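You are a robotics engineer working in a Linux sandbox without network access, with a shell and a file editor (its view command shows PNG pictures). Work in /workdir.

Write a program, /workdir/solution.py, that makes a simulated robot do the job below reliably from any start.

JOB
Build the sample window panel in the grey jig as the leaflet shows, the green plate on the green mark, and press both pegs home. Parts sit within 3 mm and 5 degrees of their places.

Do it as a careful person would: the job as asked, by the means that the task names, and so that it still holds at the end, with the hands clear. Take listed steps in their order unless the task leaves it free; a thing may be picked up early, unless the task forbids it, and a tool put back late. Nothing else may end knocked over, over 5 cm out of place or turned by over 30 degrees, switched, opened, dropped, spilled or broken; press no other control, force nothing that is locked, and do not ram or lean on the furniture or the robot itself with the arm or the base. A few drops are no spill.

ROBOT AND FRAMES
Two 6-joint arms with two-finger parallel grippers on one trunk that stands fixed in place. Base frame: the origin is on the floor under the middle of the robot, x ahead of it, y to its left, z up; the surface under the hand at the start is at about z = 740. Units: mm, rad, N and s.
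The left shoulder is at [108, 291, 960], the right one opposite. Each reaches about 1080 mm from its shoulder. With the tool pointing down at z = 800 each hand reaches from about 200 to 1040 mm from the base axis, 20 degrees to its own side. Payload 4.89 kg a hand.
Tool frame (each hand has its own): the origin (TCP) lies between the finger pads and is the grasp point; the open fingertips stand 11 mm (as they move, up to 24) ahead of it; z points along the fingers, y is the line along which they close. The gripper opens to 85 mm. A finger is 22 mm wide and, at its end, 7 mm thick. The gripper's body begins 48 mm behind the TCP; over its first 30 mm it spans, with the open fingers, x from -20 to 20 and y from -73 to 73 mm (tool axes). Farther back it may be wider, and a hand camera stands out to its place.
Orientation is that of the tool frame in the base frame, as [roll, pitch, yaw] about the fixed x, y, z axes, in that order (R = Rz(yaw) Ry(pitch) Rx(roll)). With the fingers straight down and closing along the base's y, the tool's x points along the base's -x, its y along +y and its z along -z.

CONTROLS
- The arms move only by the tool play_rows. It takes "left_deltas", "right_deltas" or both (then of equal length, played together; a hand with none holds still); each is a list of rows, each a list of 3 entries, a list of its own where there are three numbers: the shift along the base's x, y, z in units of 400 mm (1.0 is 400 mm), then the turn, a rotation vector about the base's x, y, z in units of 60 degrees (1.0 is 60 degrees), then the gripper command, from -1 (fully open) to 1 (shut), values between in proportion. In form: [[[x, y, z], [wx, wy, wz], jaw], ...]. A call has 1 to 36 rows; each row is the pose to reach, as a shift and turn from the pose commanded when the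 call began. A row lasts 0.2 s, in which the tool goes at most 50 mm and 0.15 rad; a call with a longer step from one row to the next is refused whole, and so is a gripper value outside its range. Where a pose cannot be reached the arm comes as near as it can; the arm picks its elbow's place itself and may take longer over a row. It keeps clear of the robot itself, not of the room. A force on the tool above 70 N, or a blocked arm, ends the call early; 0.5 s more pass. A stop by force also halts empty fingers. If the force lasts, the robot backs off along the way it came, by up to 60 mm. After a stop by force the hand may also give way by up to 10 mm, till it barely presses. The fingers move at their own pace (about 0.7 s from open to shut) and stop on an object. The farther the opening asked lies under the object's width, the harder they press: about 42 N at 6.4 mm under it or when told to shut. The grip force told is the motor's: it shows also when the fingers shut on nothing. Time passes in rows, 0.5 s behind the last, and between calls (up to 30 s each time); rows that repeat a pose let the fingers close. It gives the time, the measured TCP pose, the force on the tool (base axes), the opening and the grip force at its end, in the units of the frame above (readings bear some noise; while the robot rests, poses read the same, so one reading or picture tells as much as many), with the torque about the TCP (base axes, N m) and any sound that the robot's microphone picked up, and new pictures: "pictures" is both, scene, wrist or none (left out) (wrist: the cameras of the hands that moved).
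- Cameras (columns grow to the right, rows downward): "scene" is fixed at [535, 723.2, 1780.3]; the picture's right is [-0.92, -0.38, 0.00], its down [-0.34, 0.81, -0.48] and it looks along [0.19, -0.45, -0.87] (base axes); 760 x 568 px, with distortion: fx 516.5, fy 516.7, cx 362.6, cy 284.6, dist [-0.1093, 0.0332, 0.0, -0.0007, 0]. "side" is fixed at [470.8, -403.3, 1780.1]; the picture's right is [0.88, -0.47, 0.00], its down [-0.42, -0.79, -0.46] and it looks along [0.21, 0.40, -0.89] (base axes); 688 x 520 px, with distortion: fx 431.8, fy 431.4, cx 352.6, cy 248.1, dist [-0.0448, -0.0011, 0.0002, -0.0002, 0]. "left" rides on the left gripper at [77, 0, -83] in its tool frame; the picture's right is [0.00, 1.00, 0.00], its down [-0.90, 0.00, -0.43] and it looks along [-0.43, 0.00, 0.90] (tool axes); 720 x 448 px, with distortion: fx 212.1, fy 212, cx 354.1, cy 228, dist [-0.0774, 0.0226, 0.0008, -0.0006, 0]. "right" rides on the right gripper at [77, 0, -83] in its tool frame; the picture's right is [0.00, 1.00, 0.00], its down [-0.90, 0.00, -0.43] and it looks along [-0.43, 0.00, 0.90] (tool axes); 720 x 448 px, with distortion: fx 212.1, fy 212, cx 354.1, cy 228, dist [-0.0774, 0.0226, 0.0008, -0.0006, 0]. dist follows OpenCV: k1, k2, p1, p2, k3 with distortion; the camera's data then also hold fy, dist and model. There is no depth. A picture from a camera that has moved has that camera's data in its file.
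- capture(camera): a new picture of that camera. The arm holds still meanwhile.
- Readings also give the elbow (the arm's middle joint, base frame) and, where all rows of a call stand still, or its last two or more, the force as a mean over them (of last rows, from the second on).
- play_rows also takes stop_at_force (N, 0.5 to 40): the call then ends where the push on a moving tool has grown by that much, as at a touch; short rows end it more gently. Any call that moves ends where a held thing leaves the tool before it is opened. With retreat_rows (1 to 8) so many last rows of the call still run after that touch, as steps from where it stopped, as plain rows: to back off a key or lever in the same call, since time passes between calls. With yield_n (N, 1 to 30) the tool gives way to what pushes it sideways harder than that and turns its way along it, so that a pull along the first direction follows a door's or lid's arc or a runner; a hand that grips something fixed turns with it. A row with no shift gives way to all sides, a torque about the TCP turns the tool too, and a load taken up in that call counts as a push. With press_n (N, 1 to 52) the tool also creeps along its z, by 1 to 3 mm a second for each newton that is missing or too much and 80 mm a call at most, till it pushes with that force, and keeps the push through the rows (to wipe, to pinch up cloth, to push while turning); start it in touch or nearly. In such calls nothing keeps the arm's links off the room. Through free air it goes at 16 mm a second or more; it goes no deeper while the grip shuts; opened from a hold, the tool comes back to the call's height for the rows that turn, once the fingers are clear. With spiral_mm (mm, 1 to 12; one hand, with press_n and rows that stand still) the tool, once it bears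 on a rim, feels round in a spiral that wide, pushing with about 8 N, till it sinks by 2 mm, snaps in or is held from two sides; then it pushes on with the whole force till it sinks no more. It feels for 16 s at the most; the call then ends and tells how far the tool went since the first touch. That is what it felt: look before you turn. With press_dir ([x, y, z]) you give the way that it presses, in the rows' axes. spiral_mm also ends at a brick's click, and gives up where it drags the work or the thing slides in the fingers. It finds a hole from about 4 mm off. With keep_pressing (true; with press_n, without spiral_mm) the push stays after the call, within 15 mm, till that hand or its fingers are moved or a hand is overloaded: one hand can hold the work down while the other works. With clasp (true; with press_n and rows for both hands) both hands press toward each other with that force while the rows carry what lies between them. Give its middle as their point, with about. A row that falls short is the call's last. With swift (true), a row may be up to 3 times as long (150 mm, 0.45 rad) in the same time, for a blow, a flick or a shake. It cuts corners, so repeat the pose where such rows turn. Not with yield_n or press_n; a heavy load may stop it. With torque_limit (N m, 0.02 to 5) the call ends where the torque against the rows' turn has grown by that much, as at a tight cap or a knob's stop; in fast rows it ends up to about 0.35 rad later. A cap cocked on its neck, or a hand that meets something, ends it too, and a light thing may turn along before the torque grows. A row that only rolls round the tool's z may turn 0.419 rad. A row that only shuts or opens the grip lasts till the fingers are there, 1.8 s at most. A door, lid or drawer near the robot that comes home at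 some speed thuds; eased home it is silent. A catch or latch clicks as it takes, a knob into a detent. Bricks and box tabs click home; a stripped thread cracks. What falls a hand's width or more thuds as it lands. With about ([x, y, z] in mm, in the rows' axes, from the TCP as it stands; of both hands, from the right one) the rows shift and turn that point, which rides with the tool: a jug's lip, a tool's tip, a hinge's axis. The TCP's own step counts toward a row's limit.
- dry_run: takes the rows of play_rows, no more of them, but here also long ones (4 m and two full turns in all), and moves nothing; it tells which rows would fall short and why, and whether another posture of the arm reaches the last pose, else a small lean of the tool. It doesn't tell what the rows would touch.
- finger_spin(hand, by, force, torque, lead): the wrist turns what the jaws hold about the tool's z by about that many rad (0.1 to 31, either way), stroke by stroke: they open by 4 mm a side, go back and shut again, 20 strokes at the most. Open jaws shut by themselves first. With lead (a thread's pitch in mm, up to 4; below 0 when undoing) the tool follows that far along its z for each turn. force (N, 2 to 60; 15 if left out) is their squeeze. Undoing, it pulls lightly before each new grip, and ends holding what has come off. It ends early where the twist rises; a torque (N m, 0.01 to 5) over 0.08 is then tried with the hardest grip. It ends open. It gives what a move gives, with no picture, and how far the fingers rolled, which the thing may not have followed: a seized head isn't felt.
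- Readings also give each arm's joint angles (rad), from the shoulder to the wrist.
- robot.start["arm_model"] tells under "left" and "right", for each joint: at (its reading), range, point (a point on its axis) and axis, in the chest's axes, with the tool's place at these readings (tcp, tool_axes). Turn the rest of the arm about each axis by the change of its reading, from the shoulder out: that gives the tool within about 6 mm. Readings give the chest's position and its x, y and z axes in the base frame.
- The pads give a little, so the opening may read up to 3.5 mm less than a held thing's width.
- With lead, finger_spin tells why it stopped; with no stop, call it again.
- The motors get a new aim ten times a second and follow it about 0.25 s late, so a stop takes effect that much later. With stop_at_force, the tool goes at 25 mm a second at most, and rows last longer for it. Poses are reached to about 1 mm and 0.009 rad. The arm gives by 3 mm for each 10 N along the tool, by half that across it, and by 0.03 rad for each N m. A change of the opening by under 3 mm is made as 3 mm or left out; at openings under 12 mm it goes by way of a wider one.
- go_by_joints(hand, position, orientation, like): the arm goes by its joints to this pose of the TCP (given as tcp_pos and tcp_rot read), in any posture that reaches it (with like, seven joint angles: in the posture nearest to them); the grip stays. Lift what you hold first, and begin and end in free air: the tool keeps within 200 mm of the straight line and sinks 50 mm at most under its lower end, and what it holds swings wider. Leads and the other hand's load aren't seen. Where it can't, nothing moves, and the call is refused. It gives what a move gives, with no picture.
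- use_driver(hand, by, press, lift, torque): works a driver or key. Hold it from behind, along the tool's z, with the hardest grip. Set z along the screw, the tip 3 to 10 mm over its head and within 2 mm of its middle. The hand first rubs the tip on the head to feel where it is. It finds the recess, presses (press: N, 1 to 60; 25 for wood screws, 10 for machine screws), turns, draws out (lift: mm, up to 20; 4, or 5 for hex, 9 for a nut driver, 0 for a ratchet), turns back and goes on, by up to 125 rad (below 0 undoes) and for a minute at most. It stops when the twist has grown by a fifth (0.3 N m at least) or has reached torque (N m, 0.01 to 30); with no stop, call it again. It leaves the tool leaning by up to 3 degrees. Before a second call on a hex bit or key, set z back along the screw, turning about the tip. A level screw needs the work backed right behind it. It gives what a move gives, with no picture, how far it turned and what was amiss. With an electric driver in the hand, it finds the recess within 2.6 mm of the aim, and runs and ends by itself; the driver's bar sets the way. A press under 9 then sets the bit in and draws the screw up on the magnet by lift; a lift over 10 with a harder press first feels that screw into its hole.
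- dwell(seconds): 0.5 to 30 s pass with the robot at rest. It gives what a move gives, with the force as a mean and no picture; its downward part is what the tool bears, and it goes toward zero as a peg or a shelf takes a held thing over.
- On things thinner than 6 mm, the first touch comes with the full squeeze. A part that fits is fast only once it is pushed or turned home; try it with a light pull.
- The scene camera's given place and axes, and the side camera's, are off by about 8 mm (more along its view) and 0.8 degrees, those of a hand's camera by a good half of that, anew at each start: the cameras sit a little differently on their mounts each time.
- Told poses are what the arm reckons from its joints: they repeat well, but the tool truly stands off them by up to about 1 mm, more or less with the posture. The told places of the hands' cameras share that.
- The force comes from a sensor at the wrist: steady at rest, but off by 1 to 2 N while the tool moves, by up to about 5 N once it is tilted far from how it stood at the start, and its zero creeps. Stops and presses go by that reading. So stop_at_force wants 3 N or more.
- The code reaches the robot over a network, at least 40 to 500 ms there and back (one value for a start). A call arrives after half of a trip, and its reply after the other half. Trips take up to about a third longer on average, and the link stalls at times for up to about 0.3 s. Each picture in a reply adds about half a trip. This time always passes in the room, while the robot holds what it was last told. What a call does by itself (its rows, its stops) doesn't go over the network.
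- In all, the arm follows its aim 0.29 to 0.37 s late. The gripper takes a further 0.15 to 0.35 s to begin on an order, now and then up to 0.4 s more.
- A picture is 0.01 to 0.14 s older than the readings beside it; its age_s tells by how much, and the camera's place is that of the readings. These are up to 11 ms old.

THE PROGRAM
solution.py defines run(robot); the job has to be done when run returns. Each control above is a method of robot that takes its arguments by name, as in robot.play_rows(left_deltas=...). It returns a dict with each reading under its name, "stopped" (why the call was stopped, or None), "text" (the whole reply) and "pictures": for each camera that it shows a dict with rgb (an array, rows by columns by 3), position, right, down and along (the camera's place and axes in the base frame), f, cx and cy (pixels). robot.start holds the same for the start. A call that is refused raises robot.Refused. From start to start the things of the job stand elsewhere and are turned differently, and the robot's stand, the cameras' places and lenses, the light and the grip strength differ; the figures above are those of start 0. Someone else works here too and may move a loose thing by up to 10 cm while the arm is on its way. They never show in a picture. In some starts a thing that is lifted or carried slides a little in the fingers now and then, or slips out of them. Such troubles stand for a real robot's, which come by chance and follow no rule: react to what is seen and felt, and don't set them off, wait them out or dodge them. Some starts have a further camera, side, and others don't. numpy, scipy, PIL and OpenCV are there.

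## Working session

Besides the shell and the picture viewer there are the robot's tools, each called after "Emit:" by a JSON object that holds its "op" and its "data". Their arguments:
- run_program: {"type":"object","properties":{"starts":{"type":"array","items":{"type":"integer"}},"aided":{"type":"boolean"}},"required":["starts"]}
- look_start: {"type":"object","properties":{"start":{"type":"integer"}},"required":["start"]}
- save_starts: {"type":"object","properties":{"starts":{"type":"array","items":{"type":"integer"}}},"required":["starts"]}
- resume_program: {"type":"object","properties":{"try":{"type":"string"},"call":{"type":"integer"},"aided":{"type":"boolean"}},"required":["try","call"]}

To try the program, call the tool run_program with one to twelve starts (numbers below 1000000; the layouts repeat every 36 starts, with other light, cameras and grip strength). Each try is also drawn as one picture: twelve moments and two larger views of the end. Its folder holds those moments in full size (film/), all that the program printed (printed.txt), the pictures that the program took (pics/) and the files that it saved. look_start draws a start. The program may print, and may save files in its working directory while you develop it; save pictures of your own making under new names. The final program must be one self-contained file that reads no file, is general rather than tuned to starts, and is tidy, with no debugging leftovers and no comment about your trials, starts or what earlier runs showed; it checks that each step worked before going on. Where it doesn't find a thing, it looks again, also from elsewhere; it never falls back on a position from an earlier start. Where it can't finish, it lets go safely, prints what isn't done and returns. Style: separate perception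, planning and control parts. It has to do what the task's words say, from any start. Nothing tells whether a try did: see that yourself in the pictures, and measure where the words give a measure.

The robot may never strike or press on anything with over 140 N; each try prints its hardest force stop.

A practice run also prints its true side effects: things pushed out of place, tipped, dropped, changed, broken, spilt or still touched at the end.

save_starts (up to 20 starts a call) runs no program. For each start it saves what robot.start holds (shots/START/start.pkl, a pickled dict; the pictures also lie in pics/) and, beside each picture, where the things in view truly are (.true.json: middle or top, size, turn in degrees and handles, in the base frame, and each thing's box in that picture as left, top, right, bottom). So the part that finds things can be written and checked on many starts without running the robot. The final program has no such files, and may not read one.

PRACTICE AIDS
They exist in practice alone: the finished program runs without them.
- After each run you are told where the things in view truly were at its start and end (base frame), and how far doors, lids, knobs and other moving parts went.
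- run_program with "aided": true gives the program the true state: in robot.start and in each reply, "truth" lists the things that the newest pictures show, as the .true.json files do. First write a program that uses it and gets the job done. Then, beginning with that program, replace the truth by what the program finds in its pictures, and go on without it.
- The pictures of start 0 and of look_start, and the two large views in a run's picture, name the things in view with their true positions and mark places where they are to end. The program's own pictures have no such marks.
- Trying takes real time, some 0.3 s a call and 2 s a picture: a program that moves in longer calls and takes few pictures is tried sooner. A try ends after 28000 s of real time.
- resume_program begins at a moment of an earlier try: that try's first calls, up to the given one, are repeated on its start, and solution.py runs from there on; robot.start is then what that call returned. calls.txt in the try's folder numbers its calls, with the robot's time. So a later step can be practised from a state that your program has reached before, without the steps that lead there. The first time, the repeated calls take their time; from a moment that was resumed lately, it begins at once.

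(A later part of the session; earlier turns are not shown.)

```bash
cd /workdir && cat src/c_vision.py
```

```text
# ======================================================================================
# Perception: pictures, and fitting the models' edges to them
# ======================================================================================

class Mount:
    """How a camera truly sits relative to the place told for it, how its arm's poses are off, and its colour cast."""

    def __init__(self):
        self.T, self.arm_error = np.eye(4), np.eye(4)
        self.balance = np.ones(3, np.float32)


class View:
    """A hand camera's picture. It knows the tool's pose, and the boxes in the tool frame that block its sight."""

    def __init__(self, picture, mount, told_tool, blinkers):
        self.image = cv2.GaussianBlur(np.asarray(picture["rgb"], np.float32), (0, 0), 0.6)
        u, _, vt = np.linalg.svd(np.array([picture["right"], picture["down"], picture["along"]], float).T)
        self.told = pose(picture["position"], u @ vt)
        self.focal = np.array([picture["f"], picture.get("fy", picture["f"])], float)
        self.centre = np.array([picture["cx"], picture["cy"]], float)
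        self.dist = np.array(picture.get("dist", np.zeros(5)), float)
        self.mount, self.told_tool, self.blinkers = mount, told_tool, blinkers

    @property
    def T(self):
        return self.mount.arm_error @ self.told @ self.mount.T

    @property
    def eye(self):
        return self.T[:3, 3]

    def lens(self, local):
        """Pixels of points given in the camera's frame; far off the picture for those behind it."""
        depth = np.maximum(local[..., 2], 1e-3)
        x, y = np.clip(local[..., 0] / depth, -4, 4), np.clip(local[..., 1] / depth, -4, 4)
        k1, k2, p1, p2, k3 = self.dist
        r2 = x * x + y * y
        gain = 1 + r2 * (k1 + r2 * (k2 + r2 * k3))
        bent = np.stack([x * gain + 2 * p1 * x * y + p2 * (r2 + 2 * x * x),
                         y * gain + 2 * p2 * x * y + p1 * (r2 + 2 * y * y)], -1)
        return bent * self.focal + self.centre

    def project(self, points):
        return self.lens(apply(inv(self.T), points))

    def sights(self, pixels):
        """The directions in which these pixels look."""
        matrix = np.array([[self.focal[0], 0, self.centre[0]], [0, self.focal[1], self.centre[1]], [0, 0, 1]])
        flat = cv2.undistortPoints(pixels.reshape(-1, 1, 2).astype(float), matrix, self.dist).reshape(pixels.shape)
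        return flat @ self.T[:3, :2].T + self.T[:3, 2]

    def colours(self, pixels, interpolation=cv2.INTER_LINEAR):
        """Colours at a two-dimensional array of pixels."""
        return cv2.remap(self.image, pixels.astype(np.float32), None, interpolation, borderMode=cv2.BORDER_REPLICATE)

    def clear_of_gripper(self):
        """A mask of the pixels that show the room."""
        mask = np.zeros(self.image.shape[:2], np.uint8)
        mask[3:-3, 3:-3] = 1
        steps = grid(*[np.linspace(0, 1, 3)] * 3)
        for low, high in self.blinkers + np.array([[-1.0], [1.0]]):
            pixels = self.project(apply(self.mount.arm_error @ self.told_tool, low + steps * (high - low)))
            cv2.fillConvexPoly(mask, cv2.convexHull(np.clip(pixels, -9e3, 9e3).astype(np.int32)), 0)
        return cv2.erode(mask, np.ones((5, 5), np.uint8))

    def shows(self, pixels):
        """Which pixels lie in the picture and are not covered by the gripper."""
        if getattr(self, "_mask_for", None) is not self.mount.T:
            self._mask, self._mask_for = self.clear_of_gripper(), self.mount.T
        return self._mask[self.cells(pixels)] > 0

    def cells(self, pixels):
        """The rows and columns nearest to pixels."""
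        return tuple(np.clip(np.rint(pixels[..., 1 - i]), 0, self.image.shape[i] - 1).astype(int) for i in (0, 1))


def hidden(points, view, bodies):
    """Which points lie behind these bodies, or nearly so."""
    blocked = np.zeros(len(points), bool)
    for body in bodies:
        local = inv(body.T)
        margin = np.array([[-2.0, -2.0, 0.5], [2.0, 2.0, 0.5]]) * (body.shape is not JIG)
        blocked |= sight_blocked(body.shape.boxes[body.shape is JIG:] + margin, apply(local, view.eye), apply(local, points))
    return blocked


def visible_edges(body, view, others=(), tags=None):
    """The edge samples of a body, in its own frame, that this view should show."""
    eye = apply(inv(body.T), view.eye)
    points, tangents, names = body.shape.edges_from(eye)
    world = apply(body.T, points)
    keep = view.shows(view.project(world))
    if tags:
        keep &= np.isin(names, tags)
    lifted = points + unit(eye - points) * 2.0
    keep &= ~sight_blocked(body.shape.opaque, eye, lifted)
    keep &= ~hidden(world, view, [other for other in others if other is not body and norm((other.T - body.T)[:3, 3]) < 600])
    return points[keep], tangents[keep], names[keep]


def edge_profiles(view, points, tangents, reach):
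    """Pixels and picture normals of edge samples, and the colour contrast along those normals."""
    pixels = view.project(points)
    along = unit(view.project(points + tangents * 0.5) - pixels)
    normals = along[:, ::-1] * [1, -1]
    offsets = np.arange(-reach - 1.5, reach + 1.6, 0.5)
    lines = pixels[:, None] + normals[:, None] * offsets[:, None]
    colours = sum(view.colours(lines + along[:, None] * s, cv2.INTER_CUBIC) for s in (-1, 0, 1)) / 3
    contrast = norm(colours[:, 4:] - colours[:, :-4], axis=2) * view.shows(lines[:, 2:-2])
    return pixels, normals, offsets[2:-2], contrast


def match_edges(body, view, reach, others=(), tags=None):
    """Finds each visible edge sample in the picture, within reach pixels of where it is expected."""
    points, tangents, names = visible_edges(body, view, others, tags)
    if not len(points):
        return None
    pixels, normals, offsets, contrast = edge_profiles(view, apply(body.T, points),
                                                       tangents @ body.T[:3, :3].T, reach)
    before, middle, after = contrast[:, :-2], contrast[:, 1:-1], contrast[:, 2:]
    peaks = (middle > before) & (middle >= after) & (before > 0) & (after > 0)
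    liking = np.sqrt(middle) * peaks * np.exp(-0.5 * (offsets[1:-1] / reach) ** 2)
    best = (np.arange(len(points)), liking.argmax(1))
    a, b, c = before[best], middle[best], after[best]
    offset = offsets[1:-1][best[1]] + 0.25 * (a - c) / np.minimum(a - 2 * b + c, -1e-6)
    weight = np.clip((b - 8) / 32, 0, 1) * peaks[best]
    return dict(view=view, points=points, tangents=tangents, tags=names, normals=normals, weight=weight,
                pixels=pixels + normals * np.where(weight > 0, offset, 0)[:, None])


def edge_errors(body, match):
    """Pixel errors of matched edges, with their slopes by the body's pose and the camera's mount."""
    view = match["view"]
    world = apply(body.T, match["points"])
    local = apply(inv(view.T), world)
    pixels = view.lens(local)
    errors = ((pixels - match["pixels"]) * match["normals"]).sum(1)
    slope = np.stack([((view.lens(local + axis * 0.01) - pixels) * match["normals"]).sum(1) * 100
                      for axis in np.eye(3)], 1)
    in_base = slope @ view.T[:3, :3].T
    return errors, np.c_[in_base, np.cross(world - body.T[:3, 3], in_base), -slope, -np.cross(local, slope)]


def fit_pose(body, views, doubt, reaches=(6, 3, 2), others=(), tags=None, mount=None):
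    """Moves the body till its edges lie on those in the views, and tells what share of them do, to half the last reach.

    doubt holds how far its present pose may be off, as three shifts and three turns in level axes along it.
    Other bodies may hide it. A mount that is given is adjusted along with the pose.
    """
    prior = body.T
    mount_doubt = [5, 5, 10, 0.01, 0.01, 0.01] if mount else np.full(6, 1e-9)
    axes = np.eye(12)
    axes[:3, :3] = axes[3:6, 3:6] = expm(Z * yaw_of(prior))
    stiffness = axes @ np.diag(1 / np.r_[doubt, mount_doubt] ** 2) @ axes.T
    share = 0.0
    for reach in reaches:
        matches = list(filter(None, (match_edges(body, view, reach, others, tags) for view in views)))
        if sum(len(match["points"]) for match in matches) < 10:
            return 0.0
        weights = np.concatenate([match["weight"] for match in matches])
        for scale in (reach / 2, reach / 3, reach / 4, reach / 4):
            errors, slopes = map(np.concatenate, zip(*(edge_errors(body, match) for match in matches)))
            trust = weights / (1 + (errors / scale) ** 2) ** 2
            drift = np.r_[difference(body.T, prior), difference(mount.T, np.eye(4)) if mount else np.zeros(6)]
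            step = -np.linalg.solve(slopes.T @ (slopes * trust[:, None]) + stiffness,
                                    slopes.T @ (errors * trust) + stiffness @ drift)
            body.T = nudged(body.T, step[:6])
            if mount:
                mount.T = mount.T @ pose(step[6:9], expm(step[9:]))
        share = float(np.mean((np.abs(errors) < reach / 2) & (weights > 0.15)))
    return share


class EdgeMap:
    """How near each pixel of a view lies to an edge, for each of eight directions. Rates many poses at once."""

    def __init__(self, view, tolerance):
        across, down = (cv2.Sobel(view.image, cv2.CV_32F, *order) / 4 for order in ((1, 0), (0, 1)))
        xx, xy, yy = (across * across).sum(2), (across * down).sum(2), (down * down).sum(2)
        angle = np.arctan2(2 * xy, xx - yy) / 2
        strength = np.sqrt((xx + yy + np.hypot(xx - yy, 2 * xy)) / 2)
        slopes = [(strength * part(angle)).astype(np.int16) for part in (np.cos, np.sin)]
        self.view, self.nearness = view, np.zeros((8, *angle.shape), np.float32)
        for least in (14, 40):
            edges = cv2.Canny(*slopes, least * 0.7, least, L2gradient=True) > 0
            for k in range(8):
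                alike = edges & (np.abs(wrap(2 * angle - k * np.pi / 4)) < 0.7)
                distance = cv2.distanceTransform((~alike).astype(np.uint8), cv2.DIST_L2, 3)
                self.nearness[k] += np.clip(1 - distance / tolerance, 0, 1) / 2

    def at(self, points, tangents):
        """How well the picture bears out edges given in the camera's frame; NaN where it cannot show them."""
        pixels = self.view.lens(points)
        along = self.view.lens(points + tangents) - pixels
        direction = np.rint(np.arctan2(along[..., 0], -along[..., 1]) * 8 / np.pi).astype(int) % 8
        return np.where(self.view.shows(pixels), self.nearness[(direction, *self.view.cells(pixels))], np.nan)

    def support(self, samples, poses):
        """The same for the edge samples of a shape at each of many poses."""
        points, tangents, face, other_face = samples.transpose(1, 0, 2)
        in_camera = inv(self.view.T) @ poses
        turns, places = in_camera[:, :3, :3], in_camera[:, None, :3, 3]
        sight = -places @ turns - points
        facing = np.maximum((sight * face).sum(2), (sight * other_face).sum(2)) > 0
        turns = turns.transpose(0, 2, 1)
        return np.where(facing, self.at(points @ turns + places, tangents @ turns), np.nan)


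def mean_support(support, doubt):
    """The mean of each row. Rows with few entries count for less."""
    return np.nansum(support, -1) / (np.isfinite(support).sum(-1) + doubt)


def best_apart(poses, scores, shape, count, apart):
    """The best-scoring poses of a shape whose corners lie at least that far apart."""
    corners = grid(*shape.hull[0].T) @ poses[:, :3, :3].transpose(0, 2, 1) + poses[:, None, :3, 3]
    scores, chosen = scores.copy(), []
    while len(chosen) < count and scores.max() > -np.inf:
        chosen.append(poses[scores.argmax()])
        scores[norm(corners - corners[scores.argmax()], axis=2).max(1) < apart] = -np.inf
    return chosen


def slid_by(body, views):
    """How far a beam has been pushed along itself. Its long edges do not tell that, so all shifts are compared."""
    shifts = np.arange(-110, 111, 1.0)
    samples = body.shape.samples[np.isin(body.shape.tags, ("top", "hole"))]
    poses = body.T @ pose(X * shifts[:, None])
    scores = mean_support(np.concatenate([EdgeMap(view, 3).support(samples, poses) for view in views], axis=1), 10)
    _state["slid"] = scores.max() - scores[np.abs(shifts) < 6].max(), shifts[scores.argmax()]
    return shifts[scores.argmax()] * (scores.max() > scores[np.abs(shifts) < 6].max() + 0.06)


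def slipped(T, pads, step):
    """A pose after a slip between the pads: a shift and a turn in their frame. Takes a stack of slips too."""
    return pads @ pose(step[..., :3], expm(step[..., 3:])) @ inv(pads) @ T


def slip_between(T, reference, pads):
    return difference(inv(pads) @ T @ inv(reference) @ pads, np.eye(4))


class HoldWatch:
    """The top face of a part as it was when gripped. Its outline and its grain show how it moves between the pads."""

    SIDEWAYS = np.array([0, 1, 0, 0, 0, 1])  # those parts of a slip which the pictures tell better than the grasp does
    GRAIN_STEPS = np.diag([0, 0.2, 0.5, 0, 0.008, 0])[[1, 2, 4]]

    def __init__(self, part, view, pads):
        self.shape = part.shape
        seen = self.by_outline(view, part.T)[1]
        T = slipped(part.T, pads, slip_between(seen, part.T, pads) * self.SIDEWAYS)
        self.outline_error = inv(seen) @ T
        middle = apply(inv(T), pads[:3, 3])
        xs, ys = middle[0] + np.arange(-110, 110, 1.0), middle[1] + np.arange(-17, 17, 0.4)
        self.points = np.stack(np.broadcast_arrays(xs[:, None], ys, part.shape.size[2] / 2), -1)
        on_face = box_distance(part.shape.boxes, self.points.reshape(-1, 3) - Z * 3) < -2.5
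        mask = on_face.reshape(len(xs), -1) & view.shows(view.project(apply(T, self.points)))
        self.mask = cv2.erode(mask.astype(np.float32), np.ones((3, 3)))
        self.pattern = self.grain(view, T)
        self.slopes = np.stack([(self.grain(view, slipped(T, pads, step)) - self.grain(view, slipped(T, pads, -step))) / 2
                                for step in self.GRAIN_STEPS], 1)

    def grain(self, view, T):
        """The lengthwise lines on the face if the part is at T. Shadows are broader, and so are left out."""
        shade = np.log(view.colours(view.project(apply(T, self.points))).sum(-1) + 20)

        def smooth(across):
            return np.divide(*[cv2.GaussianBlur(v * self.mask, (0, 0), across, sigmaY=3) + 1e-6 for v in (shade, 1)])

        lines = (smooth(0.8) - smooth(4))[self.mask > 0]
        return unit(np.tanh(lines / (2 * lines.std() + 1e-6)))

    def by_grain(self, view, T, pads):
        """How like the first grain the view is at the best pose near T, and that pose."""
        for _ in range(12):
            T = slipped(T, pads, np.linalg.lstsq(self.slopes, self.pattern - self.grain(view, T))[0] @ self.GRAIN_STEPS)
        return self.grain(view, T) @ self.pattern, T

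    def by_outline(self, view, T):
        """The share of the outline that the view shows at the best pose near T, and that pose."""
        trial = Body(self.shape, T)
        return fit_pose(trial, [view], [3, 2, 2, 0.003, 0.03, 0.01], (8, 5, 3, 2, 2), tags=("top", "hole")), trial.T

    def follow(self, view, T, pads):
        """The pose of the part that was last known at T, or None. A slip counts only if outline and grain both show it."""
        poses = slipped(T, pads, grid(np.arange(-21, 22, 1.5), [0], np.arange(-12, 17, 4), [0], np.arange(-0.64, 0.65, 0.04), [0]))
        support = EdgeMap(view, 5).support(self.shape.samples[np.isin(self.shape.tags, ("top", "hole"))], poses)
        scores = mean_support(support, 10)
        trials = []
        for guess in [T @ inv(self.outline_error)] + best_apart(poses, scores, self.shape, 5, 4):
            share, outlined = self.by_outline(view, guess)
            outlined = outlined @ self.outline_error
            likeness, grained = self.by_grain(view, outlined, pads)
            merit = share + max(likeness, 0.5) + 0.15 * (not trials)
            trials.append((merit, outlined, grained if likeness > 0.75 else outlined))
        merit, *witnesses = max(trials, key=lambda trial: trial[0])
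        by_outline, by_grain = (slip_between(seen, T, pads) * [1, 1, 1, 0, 1, 1] for seen in witnesses)
        _state["merit"] = [round(float(t[0]), 2) for t in trials], by_outline, by_grain
        if merit < 1.15:
            return None
        agreed = np.median([by_outline, by_grain, np.zeros(6)], axis=0)
        sure = (np.abs(agreed[[0, 2, 4]]) > [1.5, 1.3, 0.011]).any()
        return slipped(T, pads, (by_outline + 2 * by_grain) / 3 * (1 if sure else self.SIDEWAYS))
```

```bash
cd /workdir && cat src/d_search.py
```

```text
# ======================================================================================
# Perception: searching the bench
# ======================================================================================

JIG_GREY = np.array([0.945, 1.0, 1.055])


def colours_at(view, points):
    """Balanced colours that a view shows at a two-dimensional array of points; NaN where it shows none."""
    pixels = view.project(points)
    colours = view.colours(pixels) * view.mount.balance
    colours[~view.shows(pixels) | (unit(view.eye - points)[..., 2] < 0.5)] = np.nan
    return colours


def patch(body, x, y, z, count=7):
    """A grid of points on a body."""
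    return apply(body.T, grid(np.linspace(*x, count), np.linspace(*y, count), [z]))[None]


def median_colour(views, points):
    colours = np.concatenate([colours_at(view, points).reshape(-1, 3) for view in views])
    colours = colours[np.isfinite(colours[:, 0])]
    return np.median(colours, axis=0) if len(colours) else np.zeros(3)


def balance_colours(mount, views, jig):
    grey = median_colour(views, patch(jig, (-90, 90), (-110, 110), 0))
    mount.balance = (mount.balance * JIG_GREY * grey.mean() / grey).astype(np.float32)


def hues(colours):
    """How warm and how green colours are."""
    red, green, blue = np.moveaxis(colours, -1, 0)
    total = red + green + blue + 10
    return (red - blue) / total, (green - red) / total


def material_of(colour):
    warm, green = hues(colour)
    if green > 0.025:
        return "green" if warm > 0.02 else "paint"
    if warm > 0.1 and green < -0.07:
        return "brown"
    return "pine" if warm > 0.015 else "other"


def woodiness(colours):
    """Brightness, dimmed where the colour is too cool for wood or cork."""
    return colours.max(-1) * np.clip((hues(colours)[0] + 0.02) / 0.04, 0.3, 1)


def greenness(colours):
    return 600 * np.clip(hues(colours)[1], 0, 0.3)


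def brownness(colours):
    warm, green = hues(colours)
    return 1200 * np.clip(np.minimum(warm, -1.6 * green) - 0.04, 0, 0.12)


def in_brown(view):
    """The view with only its brownness left, in which the shaded side of a peg stands out from a dark table."""
    tinted = copy.copy(view)
    tinted.image = np.repeat(brownness(view.image * view.mount.balance)[..., None] / 2, 3, axis=2)
    return tinted


class PlaneMap:
    """What all views agree on in a level plane: each cell holds the lowest value that any of them shows."""

    def __init__(self, views, z, area, feature, known=(), cell=2.5):
        self.corner, self.cell, self.z = np.array([area[0][0], area[1][0]]), cell, z
        xs, ys = np.arange(*area[0], cell), np.arange(*area[1], cell)
        points = np.stack(np.broadcast_arrays(xs[:, None], ys[None, :], z), -1)
        cells, values = points.reshape(-1, 3), np.full(points[..., 0].size, np.nan, np.float32)
        taller = [body for body in known if body.T[2, 3] > z + 10]
        for view in views:
            seen = feature(colours_at(view, points)).ravel()
            for body in taller:
                shown, local = np.flatnonzero(seen < np.nan_to_num(values, nan=np.inf)), inv(body.T)
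                seen[shown[sight_blocked(body.shape.boxes, apply(local, view.eye), apply(local, cells[shown]))]] = np.nan
            values = np.fmin(values, seen)
        for body in known:
            values[box_distance(body.shape.boxes, apply(inv(body.T), cells)) < 3] = 0
        self.values = values.reshape(points.shape[:2])

    def search(self, inside, outside, spacing, most, turn_step=rad(3)):
        """Poses at which all inside strips are high and all outside strips low, best first.

        Strips are (x range, y range) in the frame of the thing sought, which may be turned by half a turn.
        """
        strips = [grid(*[np.linspace(*span, int(np.clip(np.ptp(span) / 8, 2, 8))) for span in strip])
                  for strip in inside + outside]
        starts, sizes = np.cumsum([0] + [len(s) for s in strips[:-1]]), np.array([len(s) for s in strips])
        samples = np.concatenate(strips)
        border = int(norm(samples, axis=1).max() / self.cell) + 2
        seen = np.pad(np.isfinite(self.values), border).astype(np.float32)
        values = np.pad(np.nan_to_num(self.values), border).astype(np.float32)
        solid = norm(samples[:starts[len(inside)]], axis=1).min() < 30
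        likely = cv2.blur(values, (5, 5)) > 45 if solid else np.pad(np.ones(self.values.shape, bool), border)
        rows, columns = np.nonzero(likely & (seen > 0))
        if not solid:
            rows, columns = (v[(rows % 2 == 0) & (columns % 2 == 0)] for v in (rows, columns))
        centres = rows * values.shape[1] + columns
        best, best_yaw = np.zeros(len(centres)), np.zeros(len(centres))
        for yaw in np.arange(0, np.pi, turn_step):
            offsets = np.rint(samples @ expm(Z * yaw)[:2, :2].T / self.cell).astype(int) @ [values.shape[1], 1]
            cells = centres[:, None] + offsets
            counts = np.add.reduceat(seen.ravel()[cells], starts, axis=1)
            means = np.add.reduceat(values.ravel()[cells], starts, axis=1) / np.maximum(counts, 1)
            high, low = means[:, :len(inside)], means[:, len(inside):]
            score = 0.7 * (high.min(1) - low.max(1)) + 0.3 * (high.mean(1) - low.mean(1))
            score = score / (high.mean(1) + 40) * ((counts / sizes).min(1) > 0.3)
            best, best_yaw = np.maximum(best, score), np.where(score > best, yaw, best_yaw)
        places = (np.c_[rows, columns] - border) * self.cell + self.corner
        found = []
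        while len(found) < most and len(best) and best.max() > 0.08:
            i = best.argmax()
            found.append(flat_pose(*places[i], self.z, best_yaw[i]))
            best[norm(places - places[i], axis=1) < spacing] = 0
        return found

    def rectangles(self, length, width, most):
        """Poses of bright rectangles of this size."""
        x, y = length / 2, width / 2
        cuts = np.linspace(-x + 5, x - 5, 5)
        inside = [((a, b), (-y + 9, y - 9)) for a, b in zip(cuts, cuts[1:])]
        inside += [((-x + 5, x - 5), (s * (y - 6), s * (y - 4))) for s in (-1, 1)]
        inside += [((s * (x - 8), s * (x - 4)), (-y + 6, y - 6)) for s in (-1, 1)]
        outside = [((-x, x), (s * (y + 4), s * (y + 8))) for s in (-1, 1)]
        outside += [((s * (x + 4), s * (x + 9)), (-y + 4, y - 4)) for s in (-1, 1)]
        return self.search(inside, outside, 30, most)

    def boards(self, most):
        inside = [((s * 70, s * 172), (-92, 92)) for s in (-1, 1)] + [((-60, 60), (s * 68, s * 93)) for s in (-1, 1)]
        outside = [((-170, 170), (s * 106, s * 112)) for s in (-1, 1)]
        outside += [((s * 186, s * 192), (-90, 90)) for s in (-1, 1)] + [((-48, 48), (-54, 54))]
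        return self.search(inside, outside, 40, most)

    def pegs(self, most):
        inside = [((x - 5, x + 5), (-2.5, 2.5)) for x in (-11, 0, 11)]
        outside = [((-20, 20), (s * 15, s * 19)) for s in (-1, 1)] + [((s * 26, s * 30), (-8, 8)) for s in (-1, 1)]
        return self.search(inside, outside, 20, most, rad(10))


def straight_edges(view):
    """The directions in which a view sees the two ends of each of its long straight edges."""
    found = cv2.createLineSegmentDetector().detect(np.clip(view.image.mean(2), 0, 255).astype(np.uint8))[0]
    ends = np.zeros((1, 2, 2)) if found is None else found.reshape(-1, 2, 2)
    sights = view.sights(ends)
    return sights[(norm(ends[:, 0] - ends[:, 1], axis=1) > 30) & view.shows(ends).all(1) & (sights[..., 2] < 0).all(1)]


def lines_in_space(maps, heights, centre, radius):
    """Straight edges near a place that several views agree on, as their two ends, the most telling first."""
    pairs, shares, lines = grid(heights, heights)[..., None], np.linspace(0.08, 0.92, 6)[:, None], []
    for own in maps:
        for sights in straight_edges(own.view):
            ends = own.view.eye + sights * (pairs - own.view.eye[2]) / sights[:, 2:]
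            ends = ends[(norm(ends[..., :2] - centre[:2], axis=2) < radius).all(1)]
            if len(ends):
                spans = ends[:, 1:] - ends[:, :1]
                support = mean_support(np.concatenate(
                    [other.at(apply(inv(other.view.T), ends[:, :1] + shares * spans), unit(spans) @ other.view.T[:3, :3])
                     for other in maps if other is not own], axis=1), 5)
                best = support.argmax()
                lines.append((support[best] ** 3 * np.sqrt(norm(spans[best])), ends[best]))
    return [ends for _, ends in sorted(lines, key=lambda line: -line[0])]


def poses_along(shape, ends):
    """Poses of a shape that put one of its lengthwise edges on a line. None of them is upside down."""
    length, along = norm(ends[1] - ends[0]), unit(ends[1] - ends[0])
    spare = max(shape.size[0] - length, 0) / 2 + 4
    slides, rolls, ways = grid(np.arange(-spare, spare + 1, 5.0), rad(np.arange(0, 360, 5)), [-1, 1]).T
    line = pose(ends.mean(0), expm(turn_between(X, along)))
    corners = np.c_[slides, ways * shape.size[1] / 2, np.full(len(ways), shape.size[2] / 2)]
    poses = line @ pose(rotation=expm(X * rolls[:, None])) @ pose(corners)
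    return np.where(poses[:, 2:3, 2:3] < 0, poses @ END_OVER_END, poses)


def brown_spots(view):
    """How far each pixel lies within something brown, and the directions of the innermost ones."""
    inside = cv2.distanceTransform(np.uint8(in_brown(view).image[..., 0] > 30), cv2.DIST_L2, 5)
    peaks = np.argwhere((inside > 3) & (inside == cv2.dilate(inside, np.ones((9, 9)))))[:, ::-1]
    return inside, view.sights(peaks) if len(peaks) else []


def brown_balls(views, heights, radius, bodies):
    """The middles of brown things, about as thick as a ball of this radius, in the order in which the views agree on them."""
    spots = [brown_spots(view) for view in views]
    points = np.reshape([view.eye + sight * (heights[:, None] - view.eye[2]) / sight[2]
                         for view, (_, sights) in zip(views, spots) for sight in sights if sight[2] < -0.3], (-1, 3))
    agreement = []
    for view, (inside, _) in zip(views, spots):
        pixels = view.project(points)
        thickness = inside[view.cells(pixels)] * apply(inv(view.T), points)[:, 2] / view.focal[0]
        shown = view.shows(pixels) & ~hidden(points, view, bodies)
        agreement.append(np.where(shown, np.clip(1 - 1.5 * abs(thickness / radius - 1), 0, 1), np.nan))
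    scores = mean_support(np.transpose(agreement), 1)
    while scores.max(initial=0) > 0.25:
        best = points[scores.argmax()]
        scores[norm(points - best, axis=1) < 2 * radius] = 0
        yield best


def find_ring(shape, centre, view, doubt):
    """The middle of a level ring that is expected near a point, or None. doubt is sideways and in height."""
    trials = []
    for start in grid([0, -0.8, 0.8], [0, -0.8, 0.8], [0]) * doubt[0]:
        ring = Body(shape, pose(centre + start))
        share = fit_pose(ring, [view], [doubt[0], *doubt, 1e-3, 1e-3, 1e-3], (6, 4, 3, 2))
        trials.append((share - norm(start) / 100, ring.T[:3, 3]))
    share, found = max(trials, key=lambda trial: trial[0])
    return found if share > 0.65 else None


def find_jig(views, floor_z):
    """The jig as these views show it, or None."""
    plane = PlaneMap(views, floor_z, ((300, 1150), (-500, 700)), greenness)
    best, best_share = None, 0.45
    for mark in plane.rectangles(200, 37, 3):
        for yaw in (0, np.pi):
            jig = Body(JIG, mark @ flat_pose(0, 0, 0, yaw) @ pose((0, -PLATE_AT, 0)))
            share = fit_pose(jig, views, [20, 20, 20, 0.02, 0.02, 0.1], (12, 8, 5, 3, 2))
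            if share > best_share and len(visible_edges(jig, views[-1])[0]) > 150:
                best, best_share = jig, share
    return best


def calibrate(mount, views, jig):
    """Fits a hand camera's mount and the jig's pose to views of the jig from several sides."""
    share = fit_pose(jig, views, [10, 10, 10, 1e-4, 1e-4, 0.05], (14, 10, 6, 4, 2, 2), mount=mount)
    balance_colours(mount, views, jig)
    return share
```

```bash
cd /workdir && cat src/e_scene.py src/f_kinematics.py
```

```text
# ======================================================================================
# Perception: what is known of the bench
# ======================================================================================

Kind = namedtuple("Kind", "name shape material count")
SOLE = Kind("sole plate", PLATE, "green", 1)
HEAD = Kind("head plate", PLATE, "pine", 1)
STUDS = Kind("stud", STUD, "pine", 2)
TRIMMERS = Kind("trimmer", TRIMMER, "pine", 2)
BLOCKS = Kind("insulation block", BLOCK, "brown", 2)
SHEATHING = Kind("board", BOARD, "pine", 1)
PEGS = Kind("peg", PEG, "brown", 2)
PEG_STAND = Kind("peg stand", STAND, "pine", 1)
BEAMS = SOLE, HEAD, STUDS, TRIMMERS, BLOCKS

CRISP_EDGES = ("top", "hole", "rim", "label", "mark")  # those that no shadow blurs
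BATTEN_HEIGHT = 32.0
PANEL_HEIGHT = TIMBER_HEIGHT + BOARD_THICKNESS


class Part(Body):
    def __init__(self, kind, T):
        super().__init__(kind.shape, T)
        self.kind, self.seat = kind, None  # seat: the one in which it has been found to lie home

    @property
    def seated(self):
        return self.seat is not None

    @property
    def centre(self):
        return self.T[:3, 3]


def is_level(shape, T):
    """Whether a part lies the way it does on the table at the start."""
    return T[2, 2] > (0.95 if shape is PEG else 0.9993)


def lying(shape, T):
    """The pose of a part that lies level over a pose on some surface."""
    return T @ (PEG_LYING if shape is PEG else pose(Z * shape.size[2] / 2))


def footing(shape, T):
    """The pose on its surface of a part that lies level."""
    return T @ inv(lying(shape, np.eye(4)))


def nearest_views(views, body, count=4):
    """The views that show most of a body, and largest."""
    def worth(view):
        shown = len(visible_edges(body, view, tags=CRISP_EDGES)[0])
        return shown * max(unit(view.eye - body.T[:3, 3])[2], 0) / norm(view.eye - body.T[:3, 3])
    return sorted(views, key=worth, reverse=True)[:count]


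class Scene:
    def __init__(self, jig):
        self.jig, self.parts = jig, []
        self.failed_picks = []  # tool poses at which the fingers got no hold

    @property
    def floor_z(self):
        return self.jig.T[2, 3]

    @property
    def table_z(self):
        return self.floor_z - JIG_THICKNESS

    @property
    def bodies(self):
        return [self.jig] + self.parts

    def others(self, part):
        return [body for body in self.bodies if body is not part]

    @property
    def bench(self):
        """The x and y ranges in which parts may lie."""
        x, y = self.jig.T[:2, 3]
        return (x - 380, x + 470), (y - 700, y + 700)

    def surfaces(self, kind):
        """The heights at which a part of this kind may lie, the usual one first."""
        others = {SHEATHING: [self.table_z, self.floor_z + TIMBER_HEIGHT], PEGS: [self.floor_z, self.floor_z + PANEL_HEIGHT]}.get(kind, [self.floor_z])
        return [self.table_z + BATTEN_HEIGHT * (kind is SHEATHING)] + others

    def seated(self, *kinds):
        return [part for part in self.parts if part.seated and (part.kind in kinds or not kinds)]

    def loose(self, *kinds):
        return [part for part in self.parts if not part.seated and (part.kind in kinds or not kinds)]

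    def missing(self, kind):
        return kind.count - sum(part.kind is kind for part in self.parts)

    def is_stray(self, part):
        """Whether a loose part has fallen over, or onto the jig or another part."""
        return not is_level(part.shape, part.T) or footing(part.shape, part.T)[2, 3] > self.surfaces(part.kind)[0] + 5

    def neighbours(self, part):
        """The loose beams that leave no room for a finger beside a part, the nearest first."""
        gaps = {other: box_distance(part.shape.boxes, apply(inv(part.T) @ other.T, other.shape.bulk)).min()
                for other in self.loose(*BEAMS) if other is not part}
        return sorted((other for other in gaps if gaps[other] < 45), key=gaps.get)

    def discover(self, kind, views, area=None, surface=None):
        """Adds those parts of a kind that lie level in the views and that are not known yet."""
        surface, size = surface or self.surfaces(kind)[0], kind.shape.size
        if kind is PEGS:
            guesses = PlaneMap(views, surface + 10, area or self.bench, brownness, self.parts).pegs(8)
        else:
            plane = PlaneMap(views, surface + size[2], area or self.bench, woodiness, self.parts)
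            guesses = plane.boards(2) if kind is SHEATHING else plane.rectangles(*size[:2], 5)
        for guess in guesses:
            part = Part(kind, lying(kind.shape, flat_pose(*guess[:2, 3], surface, yaw_of(guess))))
            if self.missing(kind) and self.has_room_for(part):
                near = nearest_views(views, part)
                if self.refit(part, near, 6) and self.material(part, near) == kind.material and self.has_room_for(part):
                    self.parts.append(part)

    def has_room_for(self, part):
        """Whether a part can be where it seems to be, without lying within something known."""
        low, high = part.shape.boxes[:, :1], part.shape.boxes[:, 1:]
        core = low + (high - low) * grid(*[[0.25, 0.5, 0.75]] * 3)
        return np.mean(self.depth_of(apply(part.T, core.reshape(-1, 3))) > 1) < 0.2

    def depth_of(self, points):
        """How deep each point lies in the table or in a known thing; below zero where it is clear of all."""
        depth = self.table_z - points[:, 2]
        for body in self.bodies + [Body(LEAFLET, self.jig.T)]:
            local = apply(inv(body.T), points)
            near = box_distance(body.shape.hull, local) < 10
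            depth[near] = np.maximum(depth[near], -box_distance(body.shape.boxes, local[near]))
        return depth

    def discover_fallen(self, kind, views, place):
        """Adds a part that may lie any way up and lean on others. Straight edges that belong to nothing known give the lead."""
        shape, maps = kind.shape, [EdgeMap(view, 5) for view in views]
        samples = shape.samples[::len(shape.samples) // 70]
        leads, guesses = [], []
        for ends in lines_in_space(maps, self.table_z + np.r_[0:170:5.0, 170:310:10.0], place, 340):
            points = np.linspace(*ends, 5)
            known = np.median(self.depth_of(points)) > -4
            if len(leads) < 14 and not known and all(norm(np.cross(points - a, unit(b - a)), axis=1).max() > 4 for a, b in leads):
                leads.append(ends)
                poses = poses_along(shape, ends)
                inner = surface_points(shape.hull, 50) @ poses[:, :3, :3].transpose(0, 2, 1) + poses[:, None, :3, 3]
                depths = self.depth_of(inner.reshape(-1, 3)).reshape(len(poses), -1).max(1)
                poses = poses[(depths < 8) & (depths > -20)]
                if len(poses):
                    scores = mean_support(np.concatenate([edges.support(samples, poses) for edges in maps], axis=1), 30)
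                    guesses += [(poses[i], scores[i]) for i in np.argsort(-scores)[:20]]
        trials = []
        for guess in best_apart(*map(np.array, zip(*guesses)), shape, 6, 12) if guesses else []:
            rough = Body(shape, guess)
            fit_pose(rough, views, [8, 8, 8, 0.1, 0.05, 0.05], (6, 4, 3), self.bodies)
            for turn in (np.eye(4), HALF_TURN)[:1 + (shape in (PLATE, STUD))]:
                part = Part(kind, rough.T @ turn)
                share = fit_pose(part, views, [5, 5, 5, 0.1, 0.03, 0.03], (4, 3, 2), self.bodies)
                trials.append((share * (self.material(part, views) == kind.material) * self.has_room_for(part), part))
        _dbg[:] = leads, guesses, trials
        share, part = max(trials, key=lambda trial: trial[0], default=(0, None))
        log("   fallen", kind.name, round(share, 2), part and show(part.T))
        if share > 0.55:
            self.parts.append(part)

    def examine(self, part, views):
        """Finds out how a beam or board is tilted, and which face of a plate bears the hole: one that shows none is down."""
        fit_pose(part, views, [8, 8, 8, 0.1, 0.05, 0.05], (6, 4, 3, 2), self.bodies)
        if part.shape is PLATE:
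            poses = sorted((part.T, part.T @ END_OVER_END), key=lambda T: T[2, 2])
            down, up = (fit_pose(Body(PLATE, T), views, [1, 1, 0.5, 1e-3, 1e-3, 1e-3], (3, 2), self.others(part), ("hole",))
                        for T in poses)
            part.T = poses[int(up > max(down, 0.45))]
            log("   hole shares", down, up)
        self.refit(part, views, 4)
        log("   found", part.kind.name, show(part.T))

    def discover_standing(self, seat, view):
        """Adds a peg that stands in its hole, upright or leaning."""
        head = find_ring(PEG_FACE, apply(seat, -X * (PEG.end + 15)), view, (8, 8))
        if head is not None and self.missing(PEGS):
            axis = unit(apply(seat, X * (PEG.neck + BOARD_THICKNESS / 2)) - head)
            peg = Part(PEGS, peg_pose(head + axis * PEG.end, axis))
            if self.material(peg, [view]) == PEGS.material:
                self.parts.append(peg)

    def discover_fallen_peg(self, views, place):
        """Adds a peg near a place that may lean or stand any way up. Its head gives the lead."""
        axes = [Z, -Z] + [unit(offset + Z * rise) for offset in circle(1, 8) for rise in (-1, -0.2, 0.6)]
        balls = brown_balls(views, self.table_z + np.arange(5, 130, 2.0), PEG_HEAD_RADIUS - 1.5, self.bodies)
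        heads = (head for head in balls if norm((head - place)[:2]) < 300 and -35 < self.depth_of(head[None])[0] < -3)
        tinted, trials = [in_brown(view) for view in views], []
        for head, axis in itertools.product(itertools.islice(heads, 8), axes):
            peg = Part(PEGS, peg_pose(head + axis * (PEG.end - PEG_HEAD / 2), axis))
            if self.has_room_for(peg):
                share = fit_pose(peg, tinted, [5, 5, 5, 0.5, 0.5, 0.5], (8, 5, 3, 3), self.bodies)
                trials.append((share * self.has_room_for(peg), peg))
        share, peg = max(trials, key=lambda trial: trial[0], default=(0, None))
        log("   fallen peg", len(trials), np.sort([t[0] for t in trials])[::-1][:6].round(2).tolist(), peg and show(peg.T))
        if share > 0.65:
            peg.T = peg_pose(peg.centre, peg.T[:3, 0])
            self.parts.append(peg)

    def review(self, views, place, wanted):
        """Brings what is known of the loose parts round a place up to date, and looks there for a wanted kind."""
        kinds = [wanted]
        for part in self.loose():
            near = box_distance(part.shape.hull, apply(inv(part.T), [place]))[0] < 170
            if near and not self.find_again(part, nearest_views(views, part)):
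                self.parts.remove(part)
                kinds.append(part.kind)
        for kind in kinds:
            known = len(self.parts)
            for surface in self.surfaces(kind):
                if self.missing(kind):
                    self.discover(kind, views, [(value - 300, value + 300) for value in place[:2]], surface)
            if kind is not PEGS:
                if self.missing(kind):
                    self.discover_fallen(kind, views, place)
                for part in self.parts[known:]:
                    self.examine(part, views)

    @staticmethod
    def material(part, views):
        """What the face of a part that is turned up seems to be made of."""
        if part.kind is PEGS:
            spots = patch(part, (-15, 12), (-2, 2), 5) if is_level(PEG, part.T) else patch(part, (-PEG.end,) * 2, (-6, 6), 0)
            return material_of(median_colour(views, spots))
        axis, half = np.abs(part.T[2, :3]).argmax(), part.shape.size / 2
        points = grid(np.linspace(0.4, 0.8, 7) if part.kind is SHEATHING else np.linspace(0.2, 0.4, 7),
                      *[np.linspace(-0.3, 0.3, 4)] * 2) * half
        points[:, axis] = half[axis] * np.sign(part.T[2, axis])
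        return material_of(median_colour(views, apply(part.T, points)[None]))

    def refit(self, part, views, reach=8, widely=False):
        """Fits a loose part anew, where it may have been shifted a little. Tells whether the views show it there."""
        guesses, level = [part.T], is_level(part.shape, part.T)
        if level and part.shape in (PLATE, STUD, PEG):
            guesses.append(lying(part.shape, footing(part.shape, part.T) @ HALF_TURN))
        if widely:
            guesses = [shifted(T, offset) for T in guesses for offset in circle(9, 8)]
        doubt = [10, 10, 1.0, 0.003, 0.003, 0.1] if level else [6, 6, 1.5, 0.02, 0.01, 0.06]
        trials, reaches = [Body(part.shape, T) for T in guesses], (reach, reach / 2, 3, 2)
        if part.kind is PEGS:  # a round thing has a soft outline
            views = [in_brown(view) for view in views]
            reaches = np.maximum(reaches, 3 * views[0].focal[0] / norm(views[0].eye - part.centre))
        shares = [fit_pose(trial, views, doubt, reaches, self.others(part), CRISP_EDGES if level else None) for trial in trials]
        if max(shares) < (0.62 if level else 0.5) + 0.12 * widely:
            return False
        part.T = trials[np.argmax(shares)].T
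        if level:
            foot = footing(part.shape, part.T)
            surface = min(self.surfaces(part.kind), key=lambda z: abs(z - foot[2, 3]))
            if abs(surface - foot[2, 3]) < 4:
                part.T = lying(part.shape, flat_pose(*foot[:2, 3], surface, yaw_of(foot)))
        return True

    def find_again(self, part, views):
        if part.kind in BEAMS and is_level(part.shape, part.T):
            part.T = part.T @ pose(X * slid_by(part, views))
        return self.refit(part, views) or self.refit(part, views, widely=True)

    def refit_seated(self, part, seat, views, flat):
        """Measures a part that has been put into a seat, and may be known to lie flat. Tells whether the views show it."""
        trial = Body(part.shape, seat)
        doubt = [3, 3, 0.2, 0.001, 0.001, 0.02] if flat else [3, 3, 3, 0.004, 0.03, 0.02]
        seen = fit_pose(trial, views, doubt, (8, 5, 3, 2, 2), self.others(part), CRISP_EDGES) > 0.6
        part.T = trial.T if seen else seat
        return seen
# ======================================================================================
# Planning: reach, paths, grasps
# ======================================================================================

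TRUNK_FRONT = 280.0  # the wrists stay ahead of this
CAMERA_AT = np.array([77.0, 0.0, -83.0])  # in the tool frame


class Kinematics:
    """Closed-form reach of one arm, from the model that the robot tells."""

    def __init__(self, model, chest):
        points, axes, tcp = np.array(model["point"]), np.array(model["axis"]), np.array(model["tcp"])
        pitch_axis, pointing = axes[1], np.array(model["tool_axes"])[2]

        def in_arm_plane(vector):
            return norm(vector - pitch_axis * (vector @ pitch_axis))

        self.mirror = np.array([1, np.sign(points[0, 1]), 1])
        self.base = points[0] + chest
        self.hand = (tcp - points[5]) @ pointing
        wrist = tcp - self.hand * pointing
        self.upper, self.fore = in_arm_plane(points[3] - points[1]), in_arm_plane(points[4] - points[3])
        self.link, self.sideways = in_arm_plane(wrist - points[4]), abs((wrist - points[0]) @ pitch_axis)
        self.roll_limit = model["range"][6][1]

    def solve(self, T):
        """The arm's heading, the last joint's angle, the reach to spare and the wrist link's direction."""
        tool_x, tool_y, pointing = T[:3, :3].T * self.mirror
        wrist = (T[:3, 3] - self.base) * self.mirror - self.hand * pointing
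        radius = np.sqrt(max(wrist[0] ** 2 + wrist[1] ** 2 - self.sideways ** 2, 1.0))
        heading = np.arctan2(wrist[1], wrist[0]) + np.arctan2(self.sideways, radius)
        outward = np.array([np.cos(heading), np.sin(heading), 0])
        pitch = np.arctan2(-pointing[2], pointing @ outward)
        link = outward * np.sin(pitch) + Z * np.cos(pitch)
        stretch = np.hypot(radius - self.link * np.sin(pitch), wrist[2] - self.link * np.cos(pitch))
        roll = np.arctan2(-self.mirror[1] * link @ tool_y, -link @ tool_x)
        spare = min(self.upper + self.fore - stretch, stretch - 250, radius - 280, self.base[0] + wrist[0] - TRUNK_FRONT)
        return heading, roll, spare, link * self.mirror

    def heading_to(self, point):
        return np.arctan2(*(point - self.base)[1::-1])

    def wrist_spheres(self, T):
        """Centres and radii of spheres that fill the wrist at a tool pose."""
        heading, _, _, link = self.solve(T)
        sideways = np.array([-np.sin(heading), np.cos(heading), 0]) * self.mirror
        wrist = T[:3, 3] - self.hand * T[:3, 2]
        centres = [wrist + T[:3, 2] * s for s in (90, 45, 0, -25)] + [wrist - link * self.link / 2]
        centres += [wrist - link * self.link + sideways * s for s in (0, 45, 90, 135)] + [wrist - link * (self.link + 25)]
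        return np.array(centres), 44.0

    def reaches(self, T, spare=6.0):
        _, roll, left_over, _ = self.solve(T)
        return left_over >= spare and abs(roll) < self.roll_limit - 0.08

    def coordinates(self, T):
        """Position, lean and a yaw that is continuous over the last joint's range."""
        lean = turn_between(-Z, T[:3, 2])
        heading, roll, _, _ = self.solve(T)
        about = self.mirror[1] * (roll + heading)
        return np.r_[T[:3, 3], lean[:2], about + wrap(yaw_of(expm(-lean) @ T[:3, :3] @ DOWN) - about)]

    def line(self, start, goal, shift=45.0, turn=0.14, ease=True):
        """Tool poses from start to goal, at most shift and turn apart."""
        a, b = self.coordinates(start), self.coordinates(goal)
        span = b - a
        rows = max(norm(span[:3]) / shift, (norm(span[3:5]) + abs(span[5])) / turn)
        count = max(1, int(np.ceil(rows + (2 if ease and rows > 1 else 0))))
        paces = np.minimum(np.minimum(np.arange(1, count + 1), np.arange(count, 0, -1)) / 3, 1) if ease else np.ones(count)
        steps = a + span * (np.cumsum(paces) / paces.sum())[:, None]
        return [pose(c[:3], expm([c[3], c[4], 0]) @ expm(Z * c[5]) @ DOWN) for c in steps]


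def tool_pose(position, yaw=0.0, pitch=0.0, roll=0.0):
    """The tool pointing down, turned by yaw; a positive pitch leans its tip away from its camera."""
    return pose(position, expm(Z * yaw) @ expm(-Y * pitch) @ expm(X * roll) @ DOWN)
```

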